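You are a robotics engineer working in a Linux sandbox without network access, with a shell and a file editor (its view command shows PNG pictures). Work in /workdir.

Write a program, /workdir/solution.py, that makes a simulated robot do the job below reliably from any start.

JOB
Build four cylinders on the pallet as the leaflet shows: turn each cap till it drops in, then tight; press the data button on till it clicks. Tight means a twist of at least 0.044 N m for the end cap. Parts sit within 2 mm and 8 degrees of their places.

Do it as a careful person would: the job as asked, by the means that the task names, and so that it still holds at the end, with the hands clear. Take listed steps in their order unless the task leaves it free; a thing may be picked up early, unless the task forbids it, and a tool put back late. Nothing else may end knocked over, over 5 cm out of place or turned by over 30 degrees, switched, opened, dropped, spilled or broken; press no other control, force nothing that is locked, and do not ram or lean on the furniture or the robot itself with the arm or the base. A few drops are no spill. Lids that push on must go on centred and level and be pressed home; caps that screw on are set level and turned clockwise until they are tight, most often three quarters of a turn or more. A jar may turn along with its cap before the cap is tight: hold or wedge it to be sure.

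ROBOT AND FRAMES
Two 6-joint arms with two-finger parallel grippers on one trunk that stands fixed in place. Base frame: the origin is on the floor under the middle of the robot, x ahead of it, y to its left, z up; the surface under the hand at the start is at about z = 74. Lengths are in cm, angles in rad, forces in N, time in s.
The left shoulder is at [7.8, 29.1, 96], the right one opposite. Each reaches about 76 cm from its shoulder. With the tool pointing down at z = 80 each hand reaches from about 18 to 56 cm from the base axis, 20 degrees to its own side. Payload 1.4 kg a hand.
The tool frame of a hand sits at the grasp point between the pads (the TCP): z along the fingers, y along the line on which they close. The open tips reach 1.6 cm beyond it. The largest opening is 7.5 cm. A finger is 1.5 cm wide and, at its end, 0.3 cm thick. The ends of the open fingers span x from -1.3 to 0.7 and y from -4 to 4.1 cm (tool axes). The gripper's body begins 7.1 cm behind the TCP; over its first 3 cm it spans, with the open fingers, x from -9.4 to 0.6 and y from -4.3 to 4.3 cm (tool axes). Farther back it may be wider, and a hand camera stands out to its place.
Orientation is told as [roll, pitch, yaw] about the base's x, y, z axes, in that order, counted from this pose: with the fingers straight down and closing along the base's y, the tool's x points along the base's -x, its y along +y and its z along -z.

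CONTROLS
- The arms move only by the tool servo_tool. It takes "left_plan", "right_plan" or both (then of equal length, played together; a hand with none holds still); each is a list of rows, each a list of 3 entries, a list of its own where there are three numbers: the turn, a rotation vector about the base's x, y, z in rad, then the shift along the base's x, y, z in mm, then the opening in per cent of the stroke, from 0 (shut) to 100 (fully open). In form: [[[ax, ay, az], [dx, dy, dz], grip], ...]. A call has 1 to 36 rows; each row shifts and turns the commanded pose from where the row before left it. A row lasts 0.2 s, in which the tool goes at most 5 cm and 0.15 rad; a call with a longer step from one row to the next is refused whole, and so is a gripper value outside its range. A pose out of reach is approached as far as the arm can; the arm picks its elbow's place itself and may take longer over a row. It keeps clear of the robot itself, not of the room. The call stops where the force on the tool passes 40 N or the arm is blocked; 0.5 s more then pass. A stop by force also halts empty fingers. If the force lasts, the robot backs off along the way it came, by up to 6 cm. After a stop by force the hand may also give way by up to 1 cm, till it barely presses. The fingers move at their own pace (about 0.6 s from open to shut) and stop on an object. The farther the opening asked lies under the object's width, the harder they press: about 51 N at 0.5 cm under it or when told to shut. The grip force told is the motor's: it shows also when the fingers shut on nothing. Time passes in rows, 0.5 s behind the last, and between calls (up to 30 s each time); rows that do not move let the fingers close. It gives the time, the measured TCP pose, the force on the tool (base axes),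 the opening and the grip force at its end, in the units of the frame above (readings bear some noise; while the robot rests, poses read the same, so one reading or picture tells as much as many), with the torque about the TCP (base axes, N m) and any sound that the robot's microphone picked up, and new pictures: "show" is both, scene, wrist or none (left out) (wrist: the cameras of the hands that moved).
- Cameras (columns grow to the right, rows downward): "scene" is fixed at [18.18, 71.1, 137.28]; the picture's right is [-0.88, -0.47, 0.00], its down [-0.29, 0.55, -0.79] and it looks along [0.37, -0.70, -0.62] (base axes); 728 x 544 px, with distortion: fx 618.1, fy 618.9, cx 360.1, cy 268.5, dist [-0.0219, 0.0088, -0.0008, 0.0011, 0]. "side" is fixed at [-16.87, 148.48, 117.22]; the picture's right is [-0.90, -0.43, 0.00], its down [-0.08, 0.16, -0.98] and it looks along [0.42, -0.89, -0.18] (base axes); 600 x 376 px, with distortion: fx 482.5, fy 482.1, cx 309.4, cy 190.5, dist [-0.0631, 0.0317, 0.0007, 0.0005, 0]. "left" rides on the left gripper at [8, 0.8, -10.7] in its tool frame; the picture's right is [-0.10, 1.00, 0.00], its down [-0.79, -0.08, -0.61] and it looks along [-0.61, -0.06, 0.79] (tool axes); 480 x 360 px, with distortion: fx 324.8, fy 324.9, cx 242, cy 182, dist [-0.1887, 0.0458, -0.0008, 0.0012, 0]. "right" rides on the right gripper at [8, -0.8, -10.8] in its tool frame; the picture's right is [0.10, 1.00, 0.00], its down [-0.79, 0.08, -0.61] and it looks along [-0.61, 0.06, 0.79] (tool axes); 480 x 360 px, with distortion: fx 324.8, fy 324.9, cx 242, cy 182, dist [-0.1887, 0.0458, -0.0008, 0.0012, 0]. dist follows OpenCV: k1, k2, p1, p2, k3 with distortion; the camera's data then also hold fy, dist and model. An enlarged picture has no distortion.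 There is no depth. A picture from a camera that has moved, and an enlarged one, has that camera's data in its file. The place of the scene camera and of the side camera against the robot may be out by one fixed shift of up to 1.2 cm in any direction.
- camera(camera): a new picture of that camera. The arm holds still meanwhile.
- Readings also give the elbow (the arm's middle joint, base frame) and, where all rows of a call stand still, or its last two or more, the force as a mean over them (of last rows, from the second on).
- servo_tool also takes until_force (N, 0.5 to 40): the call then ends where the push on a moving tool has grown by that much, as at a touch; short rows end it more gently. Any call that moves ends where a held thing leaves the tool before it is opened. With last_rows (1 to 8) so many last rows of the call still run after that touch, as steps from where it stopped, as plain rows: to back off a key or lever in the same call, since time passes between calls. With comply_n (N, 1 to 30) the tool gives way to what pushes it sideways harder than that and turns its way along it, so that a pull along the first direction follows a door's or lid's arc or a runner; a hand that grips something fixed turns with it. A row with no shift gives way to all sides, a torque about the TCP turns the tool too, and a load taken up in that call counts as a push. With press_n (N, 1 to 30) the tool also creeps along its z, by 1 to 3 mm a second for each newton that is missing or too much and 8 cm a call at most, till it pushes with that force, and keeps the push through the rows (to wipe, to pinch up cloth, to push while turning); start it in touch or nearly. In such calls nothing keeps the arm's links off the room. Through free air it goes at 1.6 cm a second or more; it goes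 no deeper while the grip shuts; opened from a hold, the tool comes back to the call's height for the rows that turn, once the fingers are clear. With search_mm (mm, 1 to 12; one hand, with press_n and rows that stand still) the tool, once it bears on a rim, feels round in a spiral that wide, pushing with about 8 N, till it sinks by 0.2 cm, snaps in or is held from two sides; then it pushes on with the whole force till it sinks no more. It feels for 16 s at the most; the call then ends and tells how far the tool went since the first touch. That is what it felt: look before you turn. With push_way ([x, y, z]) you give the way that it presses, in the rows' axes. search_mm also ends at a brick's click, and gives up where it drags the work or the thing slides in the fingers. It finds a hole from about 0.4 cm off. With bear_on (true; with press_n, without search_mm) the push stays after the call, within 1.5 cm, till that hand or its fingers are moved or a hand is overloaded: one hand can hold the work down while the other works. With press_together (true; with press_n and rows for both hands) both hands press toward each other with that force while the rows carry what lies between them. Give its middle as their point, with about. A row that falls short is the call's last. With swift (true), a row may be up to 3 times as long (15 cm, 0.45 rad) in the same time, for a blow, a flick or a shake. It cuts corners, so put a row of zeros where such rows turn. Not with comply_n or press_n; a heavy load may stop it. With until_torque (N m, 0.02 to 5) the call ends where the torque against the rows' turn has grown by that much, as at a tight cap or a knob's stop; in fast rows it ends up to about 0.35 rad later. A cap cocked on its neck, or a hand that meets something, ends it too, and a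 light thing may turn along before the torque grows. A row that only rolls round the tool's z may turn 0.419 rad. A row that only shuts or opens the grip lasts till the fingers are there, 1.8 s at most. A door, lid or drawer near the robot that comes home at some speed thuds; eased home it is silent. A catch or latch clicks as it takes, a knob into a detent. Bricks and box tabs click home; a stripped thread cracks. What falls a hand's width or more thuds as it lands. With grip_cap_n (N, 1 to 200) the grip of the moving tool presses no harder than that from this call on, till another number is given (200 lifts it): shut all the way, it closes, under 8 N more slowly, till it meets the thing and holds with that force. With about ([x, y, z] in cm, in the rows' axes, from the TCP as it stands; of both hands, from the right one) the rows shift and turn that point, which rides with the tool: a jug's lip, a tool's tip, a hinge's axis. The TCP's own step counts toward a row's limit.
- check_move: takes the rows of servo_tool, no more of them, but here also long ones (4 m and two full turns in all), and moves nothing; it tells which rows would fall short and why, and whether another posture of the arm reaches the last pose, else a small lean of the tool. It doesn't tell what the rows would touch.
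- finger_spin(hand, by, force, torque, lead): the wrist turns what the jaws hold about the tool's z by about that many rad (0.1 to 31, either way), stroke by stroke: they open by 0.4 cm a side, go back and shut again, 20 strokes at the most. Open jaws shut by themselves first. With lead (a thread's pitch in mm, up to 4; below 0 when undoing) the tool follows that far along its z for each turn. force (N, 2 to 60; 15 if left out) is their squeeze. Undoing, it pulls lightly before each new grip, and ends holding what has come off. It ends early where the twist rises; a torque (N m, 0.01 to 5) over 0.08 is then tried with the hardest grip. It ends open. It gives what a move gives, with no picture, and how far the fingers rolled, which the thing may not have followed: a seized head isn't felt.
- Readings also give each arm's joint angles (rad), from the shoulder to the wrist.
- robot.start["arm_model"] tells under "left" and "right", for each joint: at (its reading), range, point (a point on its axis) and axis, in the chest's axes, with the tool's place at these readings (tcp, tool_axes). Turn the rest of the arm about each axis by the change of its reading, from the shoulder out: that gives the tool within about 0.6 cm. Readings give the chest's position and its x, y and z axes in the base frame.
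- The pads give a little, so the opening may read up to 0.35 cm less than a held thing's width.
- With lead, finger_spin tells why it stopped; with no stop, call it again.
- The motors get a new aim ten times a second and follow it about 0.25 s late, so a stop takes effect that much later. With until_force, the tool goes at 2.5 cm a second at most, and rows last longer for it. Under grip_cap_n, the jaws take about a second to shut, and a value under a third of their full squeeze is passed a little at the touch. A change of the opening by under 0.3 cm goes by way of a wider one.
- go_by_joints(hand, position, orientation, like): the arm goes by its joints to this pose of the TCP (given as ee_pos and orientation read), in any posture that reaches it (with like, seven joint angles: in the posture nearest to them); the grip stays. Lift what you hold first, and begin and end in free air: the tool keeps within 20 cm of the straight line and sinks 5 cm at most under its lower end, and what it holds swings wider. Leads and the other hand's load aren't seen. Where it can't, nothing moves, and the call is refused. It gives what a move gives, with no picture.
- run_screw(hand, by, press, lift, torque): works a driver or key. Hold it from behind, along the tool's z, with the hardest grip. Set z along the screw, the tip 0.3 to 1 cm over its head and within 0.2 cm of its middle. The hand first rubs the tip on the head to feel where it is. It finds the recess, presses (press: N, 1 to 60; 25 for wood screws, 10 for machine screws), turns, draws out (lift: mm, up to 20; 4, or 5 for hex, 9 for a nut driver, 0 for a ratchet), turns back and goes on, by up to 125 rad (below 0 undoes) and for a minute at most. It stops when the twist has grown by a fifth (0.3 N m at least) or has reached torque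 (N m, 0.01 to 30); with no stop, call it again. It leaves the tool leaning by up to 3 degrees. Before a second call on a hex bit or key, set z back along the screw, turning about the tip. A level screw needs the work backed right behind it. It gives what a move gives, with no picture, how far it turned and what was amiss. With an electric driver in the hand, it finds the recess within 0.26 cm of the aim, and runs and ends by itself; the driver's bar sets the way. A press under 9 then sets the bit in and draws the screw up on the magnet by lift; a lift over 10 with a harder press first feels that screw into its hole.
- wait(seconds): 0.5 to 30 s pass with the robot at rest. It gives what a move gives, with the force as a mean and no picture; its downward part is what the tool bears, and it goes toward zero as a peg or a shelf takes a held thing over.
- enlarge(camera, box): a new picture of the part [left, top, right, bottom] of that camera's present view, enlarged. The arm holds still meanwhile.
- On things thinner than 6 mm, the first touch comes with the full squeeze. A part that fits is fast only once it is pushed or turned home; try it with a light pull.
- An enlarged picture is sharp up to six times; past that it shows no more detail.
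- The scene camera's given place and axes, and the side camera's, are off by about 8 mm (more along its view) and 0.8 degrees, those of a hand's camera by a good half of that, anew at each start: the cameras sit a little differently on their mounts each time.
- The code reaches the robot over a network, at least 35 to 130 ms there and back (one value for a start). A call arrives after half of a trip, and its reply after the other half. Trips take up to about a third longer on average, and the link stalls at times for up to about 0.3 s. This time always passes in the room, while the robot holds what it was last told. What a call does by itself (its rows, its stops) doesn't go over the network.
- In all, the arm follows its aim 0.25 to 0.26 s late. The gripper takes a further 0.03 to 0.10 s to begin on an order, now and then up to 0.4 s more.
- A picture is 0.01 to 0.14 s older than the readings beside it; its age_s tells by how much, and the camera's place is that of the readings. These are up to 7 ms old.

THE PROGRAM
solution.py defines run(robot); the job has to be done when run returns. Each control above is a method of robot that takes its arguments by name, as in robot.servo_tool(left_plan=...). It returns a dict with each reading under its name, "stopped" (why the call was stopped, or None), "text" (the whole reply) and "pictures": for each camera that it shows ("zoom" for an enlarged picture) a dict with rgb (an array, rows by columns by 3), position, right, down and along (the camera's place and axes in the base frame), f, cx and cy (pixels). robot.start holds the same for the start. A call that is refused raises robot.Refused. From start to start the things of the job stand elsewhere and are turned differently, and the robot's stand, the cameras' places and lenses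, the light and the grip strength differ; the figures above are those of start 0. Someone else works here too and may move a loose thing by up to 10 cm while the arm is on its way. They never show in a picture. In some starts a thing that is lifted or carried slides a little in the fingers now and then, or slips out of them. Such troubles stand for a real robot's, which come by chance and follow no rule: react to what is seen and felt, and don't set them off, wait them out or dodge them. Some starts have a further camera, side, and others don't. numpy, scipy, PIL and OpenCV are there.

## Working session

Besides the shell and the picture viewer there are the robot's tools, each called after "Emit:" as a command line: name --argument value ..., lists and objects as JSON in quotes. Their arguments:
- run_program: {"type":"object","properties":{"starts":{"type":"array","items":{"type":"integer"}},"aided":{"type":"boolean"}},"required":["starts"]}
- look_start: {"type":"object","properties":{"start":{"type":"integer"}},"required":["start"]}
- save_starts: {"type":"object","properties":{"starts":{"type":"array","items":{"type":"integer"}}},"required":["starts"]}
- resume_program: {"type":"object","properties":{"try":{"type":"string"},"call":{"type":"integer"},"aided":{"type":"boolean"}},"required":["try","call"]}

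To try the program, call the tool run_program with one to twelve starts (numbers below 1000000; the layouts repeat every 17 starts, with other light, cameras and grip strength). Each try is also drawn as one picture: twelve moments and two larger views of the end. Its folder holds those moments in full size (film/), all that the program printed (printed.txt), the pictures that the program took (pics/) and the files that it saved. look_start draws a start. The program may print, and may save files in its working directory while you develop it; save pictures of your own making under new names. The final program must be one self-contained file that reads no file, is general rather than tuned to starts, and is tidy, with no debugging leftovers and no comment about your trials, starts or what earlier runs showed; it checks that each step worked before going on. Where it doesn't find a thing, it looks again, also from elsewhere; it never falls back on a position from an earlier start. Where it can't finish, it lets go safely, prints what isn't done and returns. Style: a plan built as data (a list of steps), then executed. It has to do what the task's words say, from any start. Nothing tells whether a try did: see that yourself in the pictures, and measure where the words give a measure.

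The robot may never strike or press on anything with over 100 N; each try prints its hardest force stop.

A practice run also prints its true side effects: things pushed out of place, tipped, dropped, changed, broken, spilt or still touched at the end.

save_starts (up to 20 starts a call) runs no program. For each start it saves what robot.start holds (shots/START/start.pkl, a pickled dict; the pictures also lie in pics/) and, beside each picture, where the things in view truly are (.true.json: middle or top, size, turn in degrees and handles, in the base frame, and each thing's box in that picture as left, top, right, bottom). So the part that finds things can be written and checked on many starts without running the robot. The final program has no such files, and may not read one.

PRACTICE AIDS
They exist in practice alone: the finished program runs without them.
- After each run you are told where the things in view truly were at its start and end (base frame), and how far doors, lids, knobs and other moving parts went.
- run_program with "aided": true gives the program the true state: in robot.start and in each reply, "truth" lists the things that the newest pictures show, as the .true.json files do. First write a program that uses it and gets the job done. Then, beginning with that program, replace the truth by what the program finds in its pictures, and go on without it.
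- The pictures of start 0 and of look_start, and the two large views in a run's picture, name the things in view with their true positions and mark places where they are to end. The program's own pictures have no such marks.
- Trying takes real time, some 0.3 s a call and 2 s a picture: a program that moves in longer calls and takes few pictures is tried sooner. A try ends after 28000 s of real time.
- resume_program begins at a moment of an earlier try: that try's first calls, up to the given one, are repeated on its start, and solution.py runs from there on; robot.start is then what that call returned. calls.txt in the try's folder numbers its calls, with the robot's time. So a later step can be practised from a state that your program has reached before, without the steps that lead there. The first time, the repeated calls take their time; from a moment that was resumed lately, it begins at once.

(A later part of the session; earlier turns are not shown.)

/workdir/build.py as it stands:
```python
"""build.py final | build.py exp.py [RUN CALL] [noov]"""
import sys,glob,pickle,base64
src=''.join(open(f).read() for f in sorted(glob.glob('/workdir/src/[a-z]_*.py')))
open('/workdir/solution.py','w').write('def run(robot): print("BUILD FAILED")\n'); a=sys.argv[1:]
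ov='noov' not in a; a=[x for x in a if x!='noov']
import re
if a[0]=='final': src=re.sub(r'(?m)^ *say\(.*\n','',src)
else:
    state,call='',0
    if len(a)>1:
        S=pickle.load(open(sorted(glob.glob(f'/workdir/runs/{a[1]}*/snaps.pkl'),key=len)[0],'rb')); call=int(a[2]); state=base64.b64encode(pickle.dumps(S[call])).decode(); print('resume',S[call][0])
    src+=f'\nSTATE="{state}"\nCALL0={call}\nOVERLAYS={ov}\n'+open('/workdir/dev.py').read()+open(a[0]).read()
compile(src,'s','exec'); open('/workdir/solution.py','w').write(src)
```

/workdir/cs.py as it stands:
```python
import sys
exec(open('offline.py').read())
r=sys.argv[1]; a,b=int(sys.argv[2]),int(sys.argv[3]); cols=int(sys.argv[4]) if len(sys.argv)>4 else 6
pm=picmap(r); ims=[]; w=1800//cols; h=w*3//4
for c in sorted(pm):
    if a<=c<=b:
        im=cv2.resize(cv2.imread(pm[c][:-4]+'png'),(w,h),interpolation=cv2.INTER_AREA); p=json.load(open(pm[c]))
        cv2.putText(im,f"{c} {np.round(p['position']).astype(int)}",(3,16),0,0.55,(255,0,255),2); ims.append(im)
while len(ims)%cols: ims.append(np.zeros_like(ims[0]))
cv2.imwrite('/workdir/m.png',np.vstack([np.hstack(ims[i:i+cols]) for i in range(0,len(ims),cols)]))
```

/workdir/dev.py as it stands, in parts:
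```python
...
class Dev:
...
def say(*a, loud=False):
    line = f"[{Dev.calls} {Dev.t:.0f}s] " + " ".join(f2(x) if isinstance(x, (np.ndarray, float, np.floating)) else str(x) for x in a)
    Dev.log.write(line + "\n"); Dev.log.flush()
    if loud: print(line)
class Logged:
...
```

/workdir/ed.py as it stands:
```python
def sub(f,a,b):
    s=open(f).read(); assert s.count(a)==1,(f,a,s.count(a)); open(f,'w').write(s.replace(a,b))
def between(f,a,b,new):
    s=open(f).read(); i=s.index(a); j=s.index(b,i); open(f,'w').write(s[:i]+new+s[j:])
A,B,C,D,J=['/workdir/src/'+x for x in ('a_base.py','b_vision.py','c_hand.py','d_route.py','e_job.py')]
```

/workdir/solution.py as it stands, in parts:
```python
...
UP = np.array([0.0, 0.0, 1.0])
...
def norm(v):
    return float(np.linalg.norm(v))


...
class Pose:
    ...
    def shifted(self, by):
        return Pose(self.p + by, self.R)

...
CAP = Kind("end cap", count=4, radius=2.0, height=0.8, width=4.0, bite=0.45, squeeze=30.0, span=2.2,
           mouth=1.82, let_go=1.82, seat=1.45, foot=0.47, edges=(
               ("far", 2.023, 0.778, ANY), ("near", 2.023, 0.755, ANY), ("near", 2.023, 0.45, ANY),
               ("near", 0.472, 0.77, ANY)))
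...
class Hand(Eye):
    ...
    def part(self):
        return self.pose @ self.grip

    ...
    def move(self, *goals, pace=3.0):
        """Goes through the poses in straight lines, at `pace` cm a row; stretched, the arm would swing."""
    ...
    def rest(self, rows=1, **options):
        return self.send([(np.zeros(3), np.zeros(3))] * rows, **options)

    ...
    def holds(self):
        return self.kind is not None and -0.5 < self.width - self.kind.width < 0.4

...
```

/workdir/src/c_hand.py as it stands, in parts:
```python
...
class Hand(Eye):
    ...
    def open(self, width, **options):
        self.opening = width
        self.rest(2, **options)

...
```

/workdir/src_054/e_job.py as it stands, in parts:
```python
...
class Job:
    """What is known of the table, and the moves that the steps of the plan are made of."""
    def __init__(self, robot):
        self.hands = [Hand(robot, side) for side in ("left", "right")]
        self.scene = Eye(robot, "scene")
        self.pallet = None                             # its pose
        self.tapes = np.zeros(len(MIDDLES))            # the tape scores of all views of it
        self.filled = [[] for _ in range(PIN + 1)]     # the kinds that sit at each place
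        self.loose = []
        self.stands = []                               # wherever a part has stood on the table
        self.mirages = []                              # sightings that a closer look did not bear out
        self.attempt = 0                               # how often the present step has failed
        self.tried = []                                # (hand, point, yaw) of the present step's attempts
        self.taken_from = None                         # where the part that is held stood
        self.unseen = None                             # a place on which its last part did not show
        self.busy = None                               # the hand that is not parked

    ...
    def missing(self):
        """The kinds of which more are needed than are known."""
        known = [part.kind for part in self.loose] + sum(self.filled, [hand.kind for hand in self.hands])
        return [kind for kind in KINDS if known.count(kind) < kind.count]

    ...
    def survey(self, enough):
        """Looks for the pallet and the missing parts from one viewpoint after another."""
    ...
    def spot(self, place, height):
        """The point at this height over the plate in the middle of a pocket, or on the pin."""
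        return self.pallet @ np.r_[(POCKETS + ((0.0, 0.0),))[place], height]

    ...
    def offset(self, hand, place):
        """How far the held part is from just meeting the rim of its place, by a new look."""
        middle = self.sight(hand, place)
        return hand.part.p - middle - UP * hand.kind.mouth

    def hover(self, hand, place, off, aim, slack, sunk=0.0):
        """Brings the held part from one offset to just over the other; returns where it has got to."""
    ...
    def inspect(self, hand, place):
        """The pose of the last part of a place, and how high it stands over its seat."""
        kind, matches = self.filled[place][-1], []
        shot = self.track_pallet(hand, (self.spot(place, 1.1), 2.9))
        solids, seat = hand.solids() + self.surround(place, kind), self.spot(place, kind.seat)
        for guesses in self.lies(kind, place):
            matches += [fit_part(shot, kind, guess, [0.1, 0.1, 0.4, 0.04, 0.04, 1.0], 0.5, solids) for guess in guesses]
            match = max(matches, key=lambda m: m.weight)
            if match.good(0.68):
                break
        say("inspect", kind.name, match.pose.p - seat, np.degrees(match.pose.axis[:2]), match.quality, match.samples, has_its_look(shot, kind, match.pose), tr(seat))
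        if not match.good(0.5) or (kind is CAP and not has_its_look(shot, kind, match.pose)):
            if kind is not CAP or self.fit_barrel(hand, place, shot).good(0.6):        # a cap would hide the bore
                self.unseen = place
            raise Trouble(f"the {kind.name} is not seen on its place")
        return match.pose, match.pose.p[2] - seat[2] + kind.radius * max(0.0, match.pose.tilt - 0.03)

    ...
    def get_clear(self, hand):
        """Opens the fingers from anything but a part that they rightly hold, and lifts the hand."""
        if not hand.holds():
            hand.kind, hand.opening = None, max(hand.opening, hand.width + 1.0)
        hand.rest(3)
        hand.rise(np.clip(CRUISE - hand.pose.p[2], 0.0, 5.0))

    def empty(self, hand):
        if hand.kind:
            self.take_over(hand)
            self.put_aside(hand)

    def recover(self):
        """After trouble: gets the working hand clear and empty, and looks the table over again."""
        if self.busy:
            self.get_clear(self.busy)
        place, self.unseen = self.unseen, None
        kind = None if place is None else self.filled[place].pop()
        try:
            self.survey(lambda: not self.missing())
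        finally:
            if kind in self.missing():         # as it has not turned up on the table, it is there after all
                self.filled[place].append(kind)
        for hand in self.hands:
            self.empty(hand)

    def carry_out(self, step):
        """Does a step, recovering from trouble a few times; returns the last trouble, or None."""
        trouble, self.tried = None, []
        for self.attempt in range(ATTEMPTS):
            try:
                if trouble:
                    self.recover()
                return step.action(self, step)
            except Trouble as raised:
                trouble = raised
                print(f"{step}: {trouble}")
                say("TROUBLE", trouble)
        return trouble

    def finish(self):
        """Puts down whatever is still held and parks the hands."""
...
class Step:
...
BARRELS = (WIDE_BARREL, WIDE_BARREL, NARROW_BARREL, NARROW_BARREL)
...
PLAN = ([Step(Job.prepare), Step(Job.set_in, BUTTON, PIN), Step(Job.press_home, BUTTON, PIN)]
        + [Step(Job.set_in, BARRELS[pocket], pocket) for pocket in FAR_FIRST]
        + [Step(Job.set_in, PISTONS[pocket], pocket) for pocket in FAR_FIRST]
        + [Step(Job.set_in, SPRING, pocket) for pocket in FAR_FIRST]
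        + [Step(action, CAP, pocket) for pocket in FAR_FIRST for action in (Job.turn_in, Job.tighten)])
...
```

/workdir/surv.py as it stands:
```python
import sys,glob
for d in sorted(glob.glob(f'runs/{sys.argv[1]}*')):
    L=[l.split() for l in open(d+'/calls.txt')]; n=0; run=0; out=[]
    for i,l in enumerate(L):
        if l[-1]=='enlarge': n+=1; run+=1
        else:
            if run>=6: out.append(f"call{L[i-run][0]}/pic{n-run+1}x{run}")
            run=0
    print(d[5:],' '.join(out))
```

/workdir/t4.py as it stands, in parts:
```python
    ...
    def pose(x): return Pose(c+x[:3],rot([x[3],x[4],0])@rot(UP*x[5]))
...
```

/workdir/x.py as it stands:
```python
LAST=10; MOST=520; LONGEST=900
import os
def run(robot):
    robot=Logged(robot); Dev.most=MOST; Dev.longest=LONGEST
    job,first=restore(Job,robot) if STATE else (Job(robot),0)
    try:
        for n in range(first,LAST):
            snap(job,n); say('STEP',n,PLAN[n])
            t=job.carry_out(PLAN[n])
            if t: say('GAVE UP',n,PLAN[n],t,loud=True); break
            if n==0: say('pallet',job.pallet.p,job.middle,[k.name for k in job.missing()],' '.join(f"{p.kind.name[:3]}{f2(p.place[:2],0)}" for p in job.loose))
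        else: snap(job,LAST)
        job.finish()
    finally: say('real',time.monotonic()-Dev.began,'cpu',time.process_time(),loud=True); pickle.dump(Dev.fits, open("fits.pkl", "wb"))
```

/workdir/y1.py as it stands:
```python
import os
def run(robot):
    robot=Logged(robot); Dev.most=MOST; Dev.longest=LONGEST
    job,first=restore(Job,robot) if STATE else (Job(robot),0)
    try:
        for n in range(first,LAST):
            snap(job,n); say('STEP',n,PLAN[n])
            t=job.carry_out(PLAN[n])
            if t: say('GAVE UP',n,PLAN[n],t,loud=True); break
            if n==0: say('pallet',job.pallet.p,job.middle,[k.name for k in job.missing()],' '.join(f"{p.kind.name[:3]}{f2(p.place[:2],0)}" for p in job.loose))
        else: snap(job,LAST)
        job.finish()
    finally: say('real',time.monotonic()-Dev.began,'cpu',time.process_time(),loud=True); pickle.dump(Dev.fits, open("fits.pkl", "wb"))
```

View /workdir/m.png

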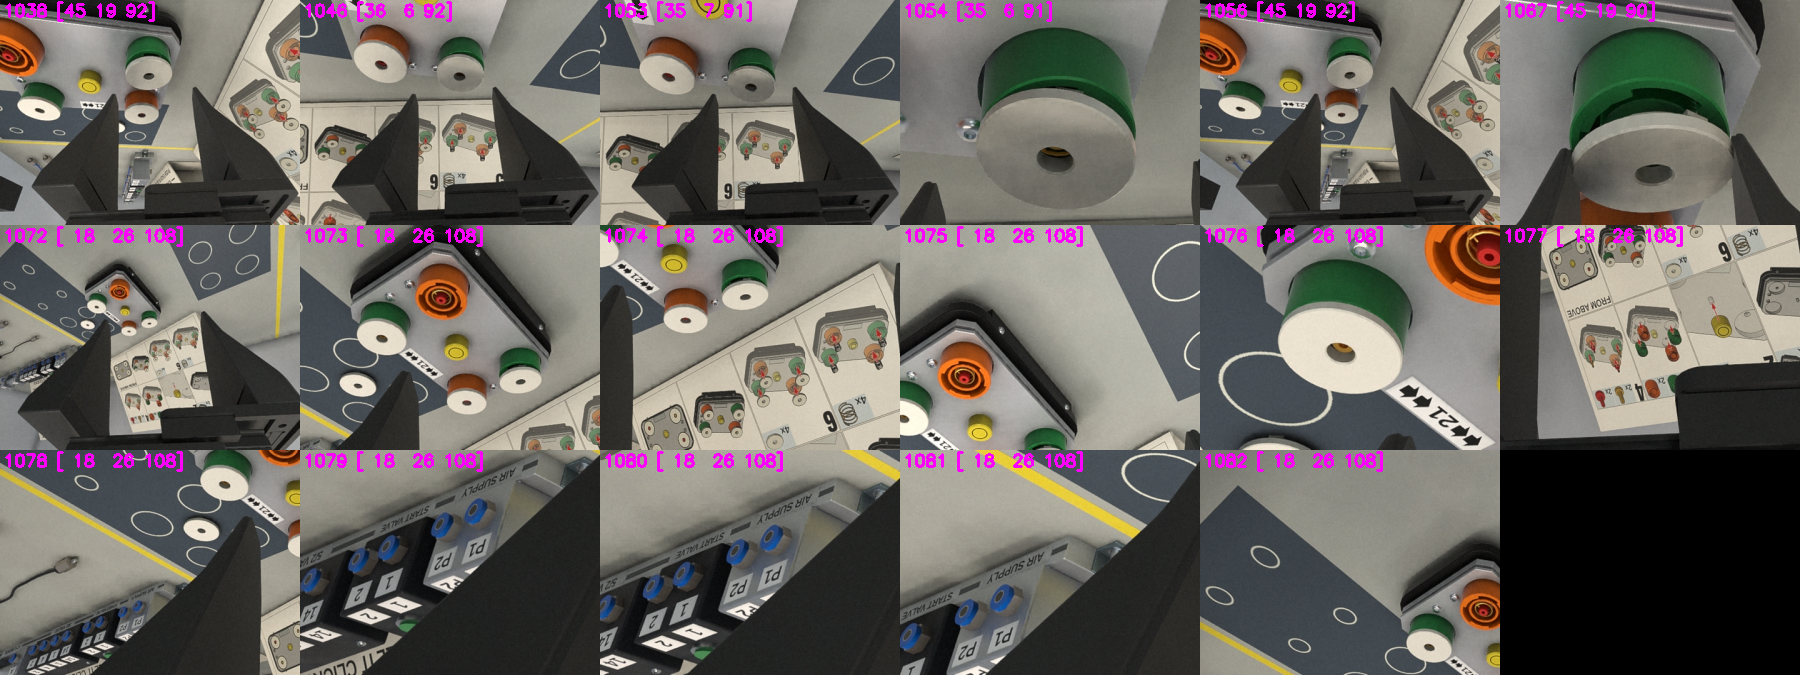

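```bash
cd /workdir && python3 surv.py 054 2>&1 | cut -c1-200; cat dev.py | sed -n 1,140p | cut -c1-220; cat mk.sh
```

```text
054_start140 call18/pic7x41 call61/pic48x23 call85/pic71x10 call242/pic166x6 call251/pic172x9
054_start141 call18/pic7x38 call58/pic45x16
054_start142 call18/pic7x29 call49/pic36x16
054_start143 call15/pic5x7 call23/pic12x24 call49/pic36x23 call73/pic59x19
054_start144 call18/pic7x29 call49/pic36x22 call72/pic58x46 call119/pic104x11
054_start145 call18/pic7x32 call52/pic39x19
054_start146 call18/pic7x39 call59/pic46x23 call83/pic69x15
054_start147 call18/pic7x39 call59/pic46x28
054_start148 call15/pic5x7 call23/pic12x7 call32/pic19x36 call69/pic55x37 call107/pic92x31 call140/pic123x22 call163/pic145x37 call202/pic182x36 call239/pic218x30 call271/pic248x13 call285/pic261x20 c
054_start149 call18/pic7x28 call48/pic35x13
054_start150 call18/pic7x30 call50/pic37x31
054_start151 call18/pic7x35 call55/pic42x15 call71/pic57x15 call87/pic72x12 call101/pic84x10 call1072/pic584x15 call1089/pic599x15 call1105/pic614x13 call1119/pic627x17 call1138/pic644x14 call1153/pic


# ======================================================================= DEVELOPMENT ONLY
import pickle, base64, time, sys
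class Watchdog(BaseException): pass
class Dev:
    most = 300; longest = 1500; began = time.monotonic()
    calls = CALL0; t = 0.0; log = open("log.txt", "w"); snaps = {}; fits = []; robot = None; truth = None; places = []
def f2(v, n=2): return str(np.round(np.asarray(v, float), n).tolist()).replace(" ", "")
def say(*a, loud=False):
    line = f"[{Dev.calls} {Dev.t:.0f}s] " + " ".join(f2(x) if isinstance(x, (np.ndarray, float, np.floating)) else str(x) for x in a)
    Dev.log.write(line + "\n"); Dev.log.flush()
    if loud: print(line)
class Logged:
    def __init__(s, robot): s.r = robot; s.start = robot.start; s.Refused = robot.Refused; Dev.truth = robot.start.get("truth")
    def __getattr__(s, name):
        def call(**kw):
            if Dev.calls - CALL0 > Dev.most or time.monotonic() - Dev.began > Dev.longest: raise Watchdog("WATCHDOG")
            r = getattr(s.r, name)(**kw); Dev.calls += 1; Dev.t = r.get("t", Dev.t); Dev.truth = r.get("truth", Dev.truth)
            for h in ("left", "right"):
                if h + "_plan" in kw or kw.get("hand") == h:
                    p = kw.get(h + "_plan", [[[0] * 3] * 3]); extra = [l for l in r["text"].split("\n") if not l.startswith(("t:", "left_", "right_", "chest", "left j", "right j", "truth"))]
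                    say("   ", h[0], len(p), "d", np.sum([x[1] for x in p], 0) / 10, "w", np.sum([x[0] for x in p], 0), "->", f2(r[h + "_ee_pos"]), "F", f2(r.get(h + "_mean force", r[h + "_force"]), 1), "T", f2(r[h + "_w
                        "g", r[h + "_grip_width"], r[h + "_grasp_force"], {k: v for k, v in kw.items() if "plan" not in k} or "", " | ".join(extra)[:400])
            for t in things():
                c = np.array(t["centre"]); key = t["name"]
                if any(k in key for k in ("barrel", "piston", "spring", "cap", "data", "pallet")) and (c[2] < 75.45 or "pallet" in key or t.get("tilt", 0) > 25):
                    if not any(k == key and norm(c - p) < 1.0 for k, p in Dev.places): Dev.places.append((key, c)); say("PLACE", key, c, t.get("tilt"))
            if name == "enlarge": r["pictures"]["zoom"]["call"] = Dev.calls
            return r
        return call
_shot_init = Shot.__init__
def _si(s, picture, camera): _shot_init(s, picture, camera); s.call = picture.get("call", 0)
Shot.__init__ = _si
def overlay(shot, name, *items, k=2):
    im = cv2.resize(shot.rgb, None, fx=k, fy=k).astype(np.uint8)[:, :, ::-1].copy()
    for outline, pose, solids, image in items:
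        pts, px, n, c = visible_part(shot, outline, pose, solids)
        if len(px):
            d = nearest_edges(shot.rgb if image is None else image, px, n, c, 2.5)
            for a, e in zip(px, d): cv2.circle(im, tuple(int(q) for q in (a * k + (k - 1) / 2).round()), k, (255, 255, 0) if abs(e) < 1.1 else (255, 0, 255), -1)
    cv2.imwrite(f"o{shot.call:03d}_{name}.jpg", im)
_fit_part, _fit_pallet = fit_part, fit_pallet
def fit_part(shot, kind, guess, spread, radius, solids=()):
    m = _fit_part(shot, kind, guess, spread, radius, solids)
    say("  fit", shot.call, kind.name, m.pose.p, "moved", m.pose.p - guess.p, "tilt", f2(np.degrees(m.pose.axis[:2]), 1), "q", m.quality, m.samples)
    Dev.fits.append(dict(call=shot.call, kind=kind.name, cam=(shot.camera.p, shot.camera.R), pose=(m.pose.p, m.pose.R), guess=(guess.p, guess.R), spread=spread, radius=radius, solids=list(solids), q=m.quality))
    if OVERLAYS: overlay(shot, kind.name.replace(" ", "_"), (kind.outline(m.pose.inv() @ shot.camera.p), m.pose, kind.solids(m.pose) + list(solids), None))
    return m
def fit_pallet(shots, filled, guess, spread, reach, solids=()):
    m = _fit_pallet(shots, filled, guess, spread, reach, solids); shot = shots[0]
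    say("  fit", shot.call, "pallet", m.pose.p, "moved", m.pose.p - guess.p, "yaw", np.degrees(bearing(m.pose.R[:, 0])), "tilt", f2(np.degrees(m.pose.axis[:2]), 1), "q", m.quality, m.samples)
    Dev.fits.append(dict(call=shot.call, kind="pallet", cam=(shot.camera.p, shot.camera.R), pose=(m.pose.p, m.pose.R), guess=(guess.p, guess.R), spread=spread, radius=reach, solids=list(solids), q=m.quality, filled=[[k.n
    if OVERLAYS: overlay(shot, "pallet", (pallet_outline(filled, m.pose.inv() @ shot.camera.p), m.pose, pallet_solids(m.pose, filled) + list(solids), None))
    return m
def _pack(o):
    if isinstance(o, Kind): return ("K", o.name)
    if isinstance(o, Hand): return int(o.name == "right")
    if isinstance(o, Pose): return ("P", o.p, o.R)
    if isinstance(o, list): return [_pack(x) for x in o]
    if isinstance(o, tuple): return ("T", [_pack(x) for x in o])
    if isinstance(o, dict): return {k: _pack(v) for k, v in o.items() if k not in ("robot", "reply", "hands", "scene") and not callable(v)}
    if o.__class__.__name__ == "Loose": return ("L", _pack(dict(o.__dict__)))
    return o
def _unpack(o):
    if isinstance(o, tuple):
        if o[0] == "K": return next(k for k in KINDS if k.name == o[1])
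        if o[0] == "P": return Pose(o[1], o[2])
        if o[0] == "L": return Loose(**_unpack(o[1]))
        return tuple(_unpack(x) for x in o[1])
    if isinstance(o, list): return [_unpack(x) for x in o]
    if isinstance(o, dict): return {k: _unpack(v) for k, v in o.items()}
    return o
def snap(job, label=""):
    Dev.snaps[Dev.calls] = (label, _pack(dict(job.__dict__)), [_pack(dict(h.__dict__)) for h in job.hands], _pack(dict(job.scene.__dict__))); say("SNAP", label)
    pickle.dump(Dev.snaps, open("snaps.pkl", "wb")); pickle.dump(Dev.fits, open("fits.pkl", "wb"))
def restore(cls, robot):
    label, j, hs, sc = pickle.loads(base64.b64decode(STATE))
    job = cls.__new__(cls); job.__dict__.update(_unpack(j)); job.hands = []
    for d in hs:
        h = Hand.__new__(Hand); h.__dict__.update(_unpack(d)); h.robot = robot; job.hands.append(h)
    job.scene = Eye.__new__(Eye); job.scene.__dict__.update(_unpack(sc)); job.scene.robot = robot
    job.busy = None if job.busy is None else job.hands[job.busy]
    r = robot.r.wait(seconds=0.5); Dev.calls += 1
    for h in job.hands: h.note(r)
    return job, label
def things():
    T = Dev.truth or []; return T['things'] if isinstance(T, dict) else T
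def tr(near):
    return ' '.join(f"{t['name'].split()[-1]} {t['centre'][0]},{t['centre'][1]} z{t['centre'][2]} y{t['yaw']:.0f} t{t['tilt']}" for t in things() if norm(np.array(t['centre'][:2]) - near[:2]) < 2.9 and t['centre'][2] > 7
def extra(h): return ' | '.join(l for l in h.reply['text'].split('\n') if not l.startswith(("t:", "left_", "right_", "chest", "left j", "right j", "truth")))[:250]
_level = Hand.level
def _lv(h, seen, z):
    r = _level(h, seen, z); q = h.reply[h.name + "_joint angles"]
    say("  level", h.name[0], "q", f2(q, 3), "offs", f2(np.degrees(h.offsets), 1), "skew", f2(np.degrees(rotvec(h.skew)), 2), "sag", h.sag, "P" if z == PLATE else "T"); return r
Hand.level = _lv
# mk.sh LAST MOST LONGEST [RUN CALL]
( echo "LAST=$1; MOST=$2; LONGEST=$3"; cat y1.py ) > x.py; shift 3; python3 build.py x.py "$@" noov
```

```bash
cd /workdir && cat y1.py; python3 - <<'E'
import re
for n in (143,144):
    L=[l.split() for l in open(f'runs/054_start{n}/calls.txt')]
    print(n,[ (l[0],l[1]) for l in L[::25]][:32])
E
python3 cs.py 054_start143 385 520 10
```

```text
import os
def run(robot):
    robot=Logged(robot); Dev.most=MOST; Dev.longest=LONGEST
    job,first=restore(Job,robot) if STATE else (Job(robot),0)
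    try:
        for n in range(first,LAST):
            snap(job,n); say('STEP',n,PLAN[n])
            t=job.carry_out(PLAN[n])
            if t: say('GAVE UP',n,PLAN[n],t,loud=True); break
            if n==0: say('pallet',job.pallet.p,job.middle,[k.name for k in job.missing()],' '.join(f"{p.kind.name[:3]}{f2(p.place[:2],0)}" for p in job.loose))
        else: snap(job,LAST)
        job.finish()
    finally: say('real',time.monotonic()-Dev.began,'cpu',time.process_time(),loud=True); pickle.dump(Dev.fits, open("fits.pkl", "wb"))
143 [('1', '3.2'), ('26', '23.7'), ('51', '37.0'), ('76', '48.0'), ('101', '68.2'), ('126', '99.5'), ('151', '118.2'), ('176', '146.9'), ('201', '178.8'), ('226', '209.1'), ('251', '233.1'), ('276', '257.8'), ('301', '288.2'), ('326', '316.2'), ('351', '333.9'), ('376', '350.4'), ('401', '369.3'), ('426', '386.7'), ('451', '407.9'), ('476', '436.2'), ('501', '468.4'), ('526', '487.2'), ('551', '511.9'), ('576', '529.1'), ('601', '560.7'), ('626', '591.8'), ('651', '609.6'), ('676', '641.9'), ('701', '678.0'), ('726', '710.0'), ('751', '737.9'), ('776', '760.5')]
144 [('1', '3.6'), ('26', '22.9'), ('51', '35.4'), ('76', '45.4'), ('101', '54.4'), ('126', '66.5'), ('151', '91.6'), ('176', '129.2'), ('201', '164.8'), ('226', '191.5'), ('251', '222.9'), ('276', '253.8'), ('301', '271.9'), ('326', '305.6'), ('351', '324.2'), ('376', '369.8'), ('401', '395.2'), ('426', '412.0'), ('451', '428.9'), ('476', '447.7'), ('501', '465.2'), ('526', '491.7'), ('551', '523.4'), ('576', '560.5'), ('601', '578.2'), ('626', '605.8'), ('651', '633.6'), ('676', '660.5'), ('701', '684.0'), ('726', '722.3'), ('751', '745.4'), ('776', '781.2')]
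```

View /workdir/m.png

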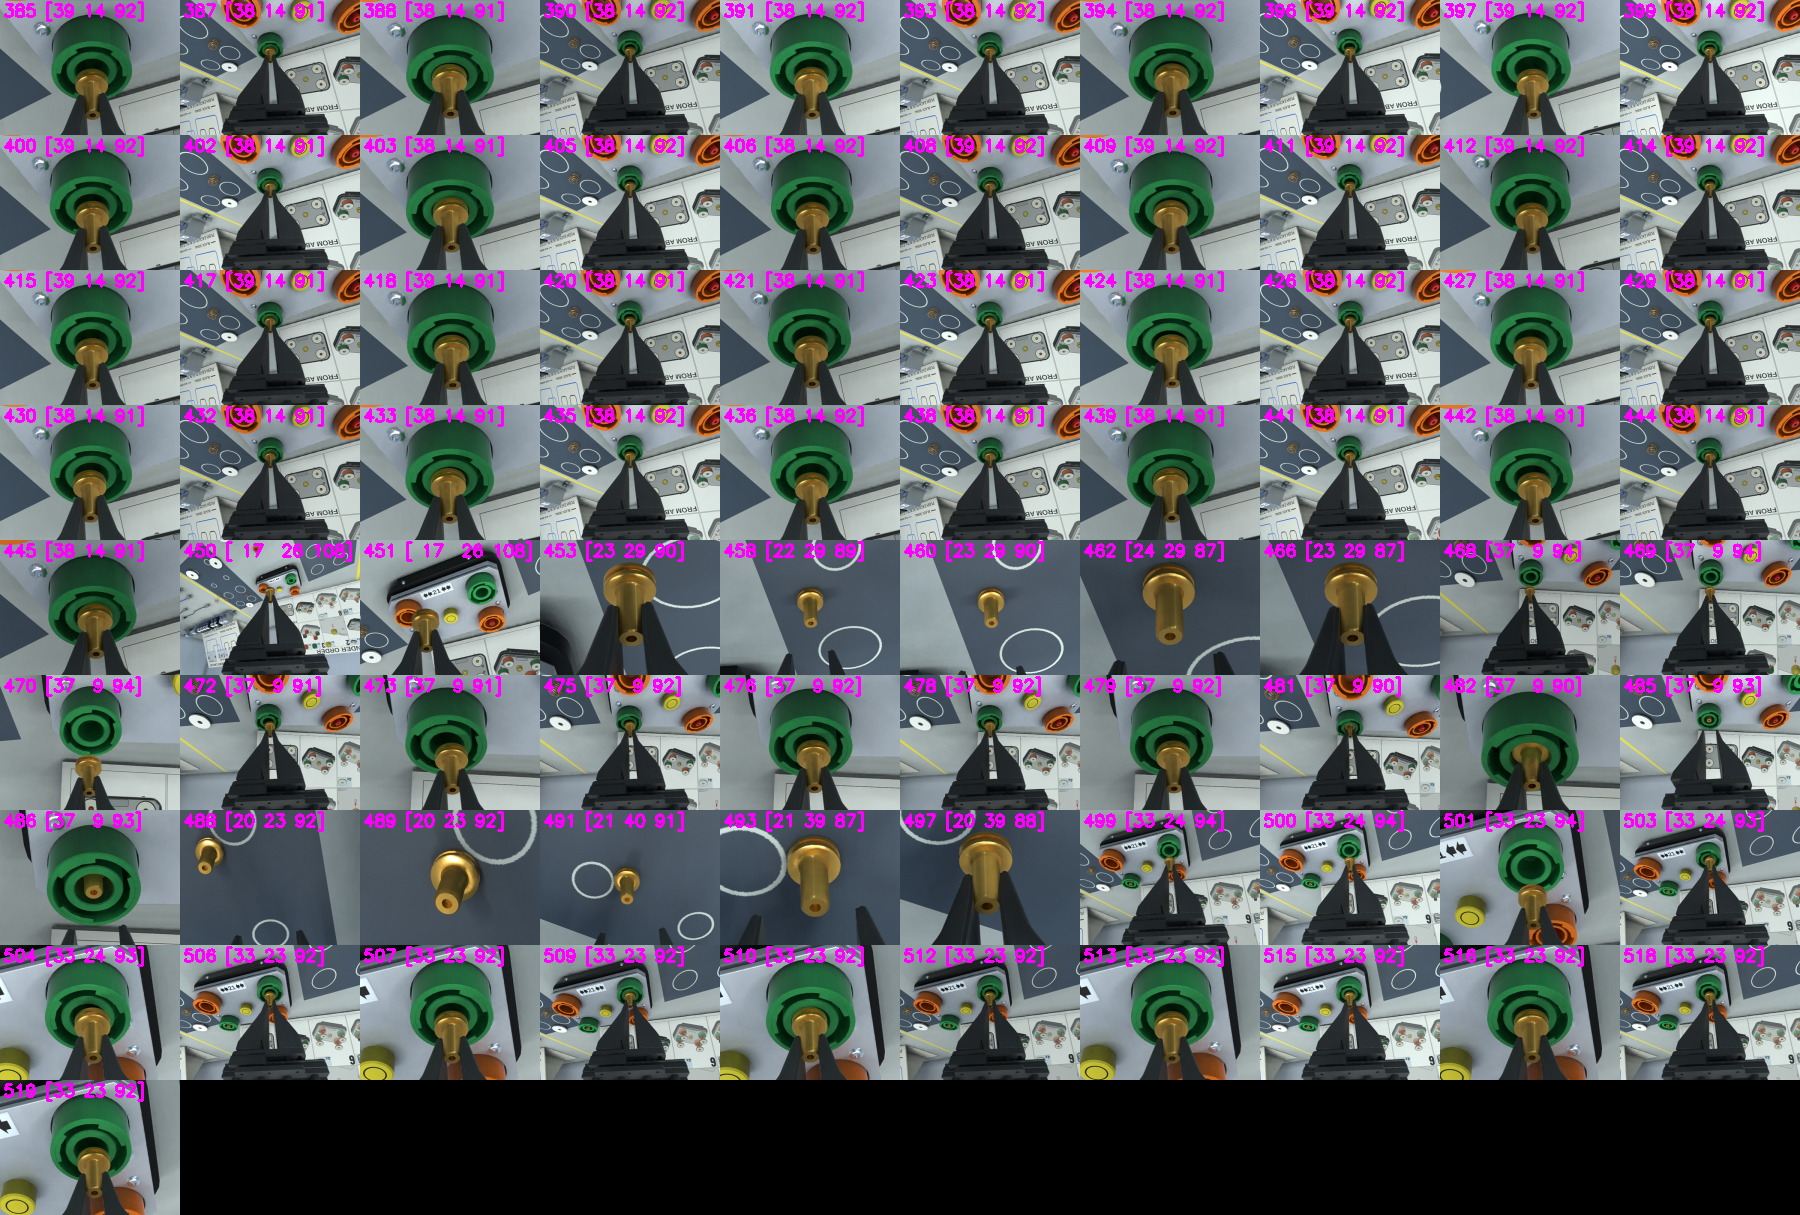

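```bash
cd /workdir && python3 - <<'E'
exec(open('ed.py').read())
between(J,'    def recover(self):','    def carry_out(self, step):','''    def recover(self, place):
        """After trouble at a place: gets the working hand clear and empty, and looks the table over again."""
        hand, stray = self.busy, self.filled[place].pop() if self.unseen else None
        self.unseen = False
        try:
            if hand:
                if hand.kind and not hand.holds() and norm((hand.part.p - self.spot(place, 0.0))[:2]) < 5.0:
                    stray = hand.kind
                self.get_clear(hand)
            self.survey(lambda: not self.missing())
        finally:
            if stray in self.missing():        # as it has not turned up on the table, it is on its place
                self.filled[place].append(stray)
        for hand in self.hands:
            self.empty(hand)

''')
sub(J,'self.recover()','self.recover(step.place)')
sub(J,'self.unseen = place','self.unseen = True')
sub(J,"self.unseen = None                             # a place on which its last part did not show","self.unseen = False                            # whether the last part did not show on its place")
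E
sed -n '/def get_clear/,/def finish/p' src/e_job.py; grep -n "unseen" src/*.py
cat > x.py <<'E'
def run(robot):
    robot=Logged(robot); Dev.most=900; Dev.longest=1000
    job=Job(robot); left=[1]
    lay=Job.lay_cap
    def slip(self, hand, place):
        if left[0]:
            left[0]-=1
            off=self.hover(hand, place, self.offset(hand, place), np.zeros(3), 0.1)
            say('INJECT slip at', off, loud=True)
            hand.opening=CAP.width+0.6; hand.rest(3)
            hand.move(hand.pose.shifted(UP*1.2), pace=0.8); hand.opening=CAP.width-0.6; hand.rest(2)
        return lay(self, hand, place)
    Job.lay_cap=slip
    try:
        for step in [PLAN[0], Step(Job.set_in, BARRELS[0], 0), Step(Job.turn_in, CAP, 0), Step(Job.tighten, CAP, 0)]:
            say('STEP', step, loud=True)
            t=job.carry_out(step)
            if t: say('GAVE UP', step, t, loud=True); break
        job.finish()
        say('filled', [[k.name for k in f] for f in job.filled], 'loose caps', sum(p.kind is CAP for p in job.loose), loud=True)
    finally: say('real',time.monotonic()-Dev.began,loud=True)
E
python3 build.py x.py noov && python3 -c "import ast;ast.parse(open('solution.py').read())"
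```

```text
    def get_clear(self, hand):
        """Opens the fingers from anything but a part that they rightly hold, and lifts the hand."""
        if not hand.holds():
            hand.kind, hand.opening = None, max(hand.opening, hand.width + 1.0)
        hand.rest(3)
        hand.rise(np.clip(CRUISE - hand.pose.p[2], 0.0, 5.0))

    def empty(self, hand):
        if hand.kind:
            self.take_over(hand)
            self.put_aside(hand)

    def recover(self, place):
        """After trouble at a place: gets the working hand clear and empty, and looks the table over again."""
        hand, stray = self.busy, self.filled[place].pop() if self.unseen else None
        self.unseen = False
        try:
            if hand:
                if hand.kind and not hand.holds() and norm((hand.part.p - self.spot(place, 0.0))[:2]) < 5.0:
                    stray = hand.kind
                self.get_clear(hand)
            self.survey(lambda: not self.missing())
        finally:
            if stray in self.missing():        # as it has not turned up on the table, it is on its place
                self.filled[place].append(stray)
        for hand in self.hands:
            self.empty(hand)

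    def carry_out(self, step):
        """Does a step, recovering from trouble a few times; returns the last trouble, or None."""
        trouble, self.tried = None, []
        for self.attempt in range(ATTEMPTS):
            try:
                if trouble:
                    self.recover(step.place)
                return step.action(self, step)
            except Trouble as raised:
                trouble = raised
                print(f"{step}: {trouble}")
                say("TROUBLE", trouble)
        return trouble

    def finish(self):
src/e_job.py:30:        self.unseen = False                            # whether the last part did not show on its place
src/e_job.py:371:                self.unseen = True
src/e_job.py:586:        hand, stray = self.busy, self.filled[place].pop() if self.unseen else None
src/e_job.py:587:        self.unseen = False
```

```bash
cd /workdir && python3 - <<'E'
exec(open('ed.py').read())
between(J,'    def recover(self, place):','    def carry_out(self, step):','''    def take_stray(self, place):
        """The kind of a part that may be on this place or may have fallen beside it, or None."""
        hand, unseen, self.unseen = self.busy, self.unseen, False
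        if unseen:
            return self.filled[place].pop()
        slipped = hand and hand.kind and not hand.holds() and hand.kind not in self.filled[place]
        return hand.kind if slipped and norm((hand.part.p - self.spot(place, 0.0))[:2]) < 5.0 else None

    def recover(self, place):
        """After trouble at a place: gets the working hand clear and empty, and looks the table over again."""
        stray = self.take_stray(place)
        try:
            if self.busy:
                self.get_clear(self.busy)
            self.survey(lambda: not self.missing())
        finally:
            if stray in self.missing():        # as it has not turned up on the table, it is on its place
                self.filled[place].append(stray)
        for hand in self.hands:
            self.empty(hand)

''')
E
python3 build.py x.py noov && python3 -c "import ast;ast.parse(open('solution.py').read())"
```

```text
(no output)
```

Emit:
run_program --starts '[151,143]' --aided true

```text
start 151: the program crashed; ended at 620 s after 901 calls; force stops 1, the hardest at 40 N; side effects: none; picture: runs/055_start151/film.png
truly, at the start (base frame, cm): workpiece pallet middle [40.3, 4.1, 76.4], turned -88.0 degrees; wide-bore barrel middle [48.8, 17.6, 75.2], turned 95.0 degrees; large piston middle [38.8, 16.5, 75.1], turned 76.0 degrees; coil spring middle [25.3, -7.9, 74.8], turned 11.0 degrees; narrow-bore barrel middle [33.8, 25.8, 75.2], turned 60.0 degrees; small piston middle [21.3, 21.1, 75.1], turned -11.0 degrees; coil spring middle [21.7, -8.7, 74.8], turned -3.0 degrees; wide-bore barrel middle [26.0, 11.9, 75.2], turned 117.0 degrees; large piston middle [41.0, 33.9, 75.1], turned 158.0 degrees; coil spring middle [46.4, -17.9, 74.8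], turned 170.0 degrees; narrow-bore barrel middle [30.5, 34.3, 75.2], turned -83.0 degrees; small piston middle [18.3, 29.7, 75.1], turned -129.0 degrees; coil spring middle [31.3, -8.1, 74.8], turned 72.0 degrees; end cap middle [28.8, -14.7, 74.4], turned 64.0 degrees; end cap middle [22.4, 3.0, 74.4], turned 17.0 degrees; end cap middle [51.1, -7.6, 74.4], turned 89.0 degrees
truly, at the end (base frame, cm): workpiece pallet middle [40.3, 4.2, 76.4], turned -88.0 degrees; wide-bore barrel middle [45.9, 1.1, 78.7], turned 59.0 degrees; large piston middle [38.8, 16.5, 75.1], turned 76.0 degrees; coil spring middle [25.3, -7.9, 74.8], turned 11.0 degrees; narrow-bore barrel middle [33.8, 25.8, 75.2], turned 60.0 degrees; small piston middle [21.3, 21.1, 75.1], turned -11.0 degrees; coil spring middle [21.7, -8.7, 74.8], turned -3.0 degrees; wide-bore barrel middle [26.0, 11.9, 75.2], turned 117.0 degrees; large piston middle [41.0, 33.9, 75.1], turned 158.0 degrees; coil spring middle [46.4, -17.9, 74.8], turned 170.0 degrees; narrow-bore barrel middle [30.5, 34.3, 75.2], turned -83.0 degrees; small piston middle [18.3, 29.7, 75.1], turned -129.0 degrees; coil spring middle [31.3, -8.1, 74.8], turned 72.0 degrees; end cap middle [45.2, -7.0, 74.4], turned -154.0 degrees; end cap middle [22.4, 3.0, 74.4], turned 17.0 degrees; end cap middle [46.9, -6.5, 75.1], turned -156.0 degrees
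[0 0s] STEP find the pallet and the parts
[110 47s] STEP wide-bore barrel at pocket 1
[148 85s] STEP end cap at pocket 1
[185 128s] INJECT slip at [0.04,-0.12,0.52]
end cap at pocket 1: the end cap is not in the fingers
end cap at pocket 1: the left arm was stopped: stopped in row 2 (left hand): the force on the tool passed its limit at 40 N (the readings are from after the stop); the commanded pose is now the measured one
end cap at pocket 1: the end cap is not where it was seen
end cap at pocket 1: the end cap is not seen on its place
end cap at pocket 1: the end cap is not seen on its place
end cap at pocket 1: the end cap is not seen on its place
[901 616s] real 788.01
Traceback (most recent call last):
  File "solution.py", line 2119, in run
    t=job.carry_out(step)
  File "solution.py", line 1956, in carry_out
    self.recover(step.place)
    ~~~~~~~~~~~~^^^^^^^^^^^^
  File "solution.py", line 1943, in recover
    self.survey(lambda: not self.missing())
    ~~~~~~~~~~~^^^^^^^^^^^^^^^^^^^^^^^^^^^^
  File "solution.py", line 1404, in survey
    for rank, eye in enumerate(self.viewpoints()):
                     ~~~~~~~~~^^^^^^^^^^^^^^^^^^^
  File "solution.py", line 1394, in viewpoints
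    self.take_over(hand)
    ~~~~~~~~~~~~~~^^^^^^
  File "solution.py", line 1512, in take_over
    self.busy.travel(self.busy.mirrored(*PARK))
    ~~~~~~~~~~~~~~~~^^^^^^^^^^^^^^^^^^^^^^^^^^^
  File "solution.py", line 1106, in travel
    self.move(*way, goal, pace=3.0)
    ~~~~~~~~~^^^^^^^^^^^^^^^^^^^^^^
  File "solution.py", line 1029, in move
    stopped = self.send(rows)
  File "solution.py", line 1007, in send
    self.note(self.call(self.robot.servo_tool, **{f"{self.name}_plan": plan}, **options))
              ~~~~~~~~~^^^^^^^^^^^^^^^^^^^^^^^^^^^^^^^^^^^^^^^^^^^^^^^^^^^^^^^^^^^^^^^^^
  File "solution.py", line 731, in call
    return control(**arguments)
  File "solution.py", line 2024, in call
    if Dev.calls - CALL0 > Dev.most or time.monotonic() - Dev.began > Dev.longest: raise Watchdog("WATCHDOG")
                                                                                   ^^^^^^^^^^^^^^^^^^^^^^^^^^
<run_path>.Watchdog: WATCHDOG

start 143: the program ran to its end; ended at 269 s after 374 calls; force stops 0; side effects: none; picture: runs/055_start143/film.png
truly, at the start (base frame, cm): workpiece pallet middle [44.4, 13.4, 76.4], turned 173.0 degrees; wide-bore barrel middle [29.4, 18.8, 75.2], turned 148.0 degrees; large piston middle [49.2, 39.4, 75.1], turned 54.0 degrees; coil spring middle [38.3, -20.0, 74.8], turned 38.0 degrees; narrow-bore barrel middle [20.8, 15.0, 75.2], turned 49.0 degrees; small piston middle [25.1, 30.1, 75.1], turned -83.0 degrees; coil spring middle [36.3, -15.0, 74.8], turned -1.0 degrees; wide-bore barrel middle [47.3, 28.3, 75.2], turned 64.0 degrees; large piston middle [28.5, 13.5, 75.1], turned -178.0 degrees; coil spring middle [43.2, -3.8, 74.8], turned -101.0 degrees; narrow-bore barrel middle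 [26.3, 36.6, 75.2], turned 137.0 degrees; small piston middle [29.0, 3.8, 75.1], turned -91.0 degrees; coil spring middle [40.1, -14.5, 74.8], turned -110.0 degrees; end cap middle [24.9, -1.4, 74.4], turned 22.0 degrees; end cap middle [23.3, -13.4, 74.4], turned 86.0 degrees; end cap middle [20.2, 7.9, 74.4], turned -117.0 degrees
truly, at the end (base frame, cm): workpiece pallet middle [44.4, 13.4, 76.4], turned 173.0 degrees; wide-bore barrel middle [29.4, 18.8, 75.2], turned 148.0 degrees; large piston middle [49.2, 39.4, 75.1], turned 54.0 degrees; coil spring middle [38.3, -20.0, 74.8], turned 38.0 degrees; narrow-bore barrel middle [20.8, 15.0, 75.2], turned 49.0 degrees; small piston middle [25.1, 30.1, 75.1], turned -83.0 degrees; coil spring middle [36.3, -15.0, 74.8], turned -1.0 degrees; wide-bore barrel middle [48.5, 18.5, 78.7], turned 40.0 degrees; large piston middle [28.5, 13.5, 75.1], turned -178.0 degrees; coil spring middle [43.2, -3.8, 74.8], turned -101.0 degrees; narrow-bore barrel middle [26.3, 36.6, 75.2], turned 137.0 degrees; small piston middle [29.0, 3.8, 75.1], turned -91.0 degrees; coil spring middle [40.1, -14.5, 74.8], turned -110.0 degrees; end cap middle [48.5, 18.5, 80.0], turned 52.0 degrees; end cap middle [23.3, -13.4, 74.4], turned 86.0 degrees; end cap middle [20.2, 7.9, 74.4], turned -117.0 degrees
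[0 0s] STEP find the pallet and the parts
[87 44s] STEP wide-bore barrel at pocket 1
[112 70s] STEP end cap at pocket 1
[127 91s] INJECT slip at [0.07,0.03,0.39]
end cap at pocket 1: the end cap is not in the fingers
[337 217s] STEP end cap at pocket 1
[374 269s] filled [['wide-bore barrel', 'end cap'], [], [], [], []] loose caps 3
[374 269s] real 307.11
```

```bash
cd /workdir; grep -nE "STEP|TROUBLE|PLACE|INJECT|inspect|laid|regrip|pinched|lifted|along|grasp err|replan|force on" runs/055_start151/log.txt | awk -F'[][ ]' '$2>140' | cut -c1-230 | head -70
```

```text
225:[148 85s] inspect wide-bore barrel [-0.01,0.03,0.06] [0.32,-0.46] 0.93 145 True barrel 46.0,0.9 z78.7 y61 t0
226:[148 85s] STEP end cap at pocket 1
235:[154 101s] grasp err [0.08,0.15,0.04]
312:[185 128s] INJECT slip at [0.04,-0.12,0.52]
319:[190 132s] TROUBLE the end cap is not in the fingers
540:[298 202s]     l 2 d [-2.23,0.41,-3.98] w [0.02,0.11,-0.01] -> [63.89,13.14,81.08] F [-0.5,0.1,-1.1] T [0.01,-0.04,-0.01] g 5.6 0.1  stops so far: 1, the hardest at 40 N | stopped in row 2 (left hand): the force on the tool pa
541:[298 202s] TROUBLE the left arm was stopped: stopped in row 2 (left hand): the force on the tool passed its limit at 40 N (the readings are from after the stop); the commanded pose is now the measured one
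552:[308 221s] TROUBLE the end cap is not where it was seen
807:[480 333s] grasp err [-0.08,-0.18,0.2]
809:[481 334s] grasp err [-0.03,-0.13,0.17]
811:[482 334s] grasp err [-0.06,-0.14,0.07]
870:[506 358s] PLACE end cap [46.4,-1.4,82.1] 89
871:[506 358s] PLACE end cap [46.5,-1.0,80.0] 54
872:[506 358s] laid barrel 46.0,1.0 z78.7 y62 t0 cap 46.4,-1.4 z82.1 y-172 t89 cap 46.5,-1.0 z80.0 y-178 t54
904:[508 358s] inspect end cap [0.0,-0.11,-0.39] [0.36,1.12] 0.62 60 False barrel 46.0,1.0 z78.7 y62 t0 cap 46.3,-1.4 z82.1 y-172 t89 cap 46.5,-0.9 z80.0 y-178 t54
906:[508 358s] TROUBLE the end cap is not seen on its place
909:[510 364s] PLACE end cap [45.2,-7.0,74.4] 180
910:[510 364s] PLACE end cap [46.8,-6.5,75.2] 165
1269:[675 471s] inspect end cap [0.03,0.09,-0.5] [0.4,-0.38] 0.8 60 False barrel 45.9,1.1 z78.7 y59 t0
1271:[675 471s] TROUBLE the end cap is not seen on its place
1613:[842 581s] inspect end cap [0.03,0.09,-0.5] [0.34,-0.34] 0.8 61 False barrel 45.9,1.1 z78.7 y59 t0
1615:[842 581s] TROUBLE the end cap is not seen on its place
```

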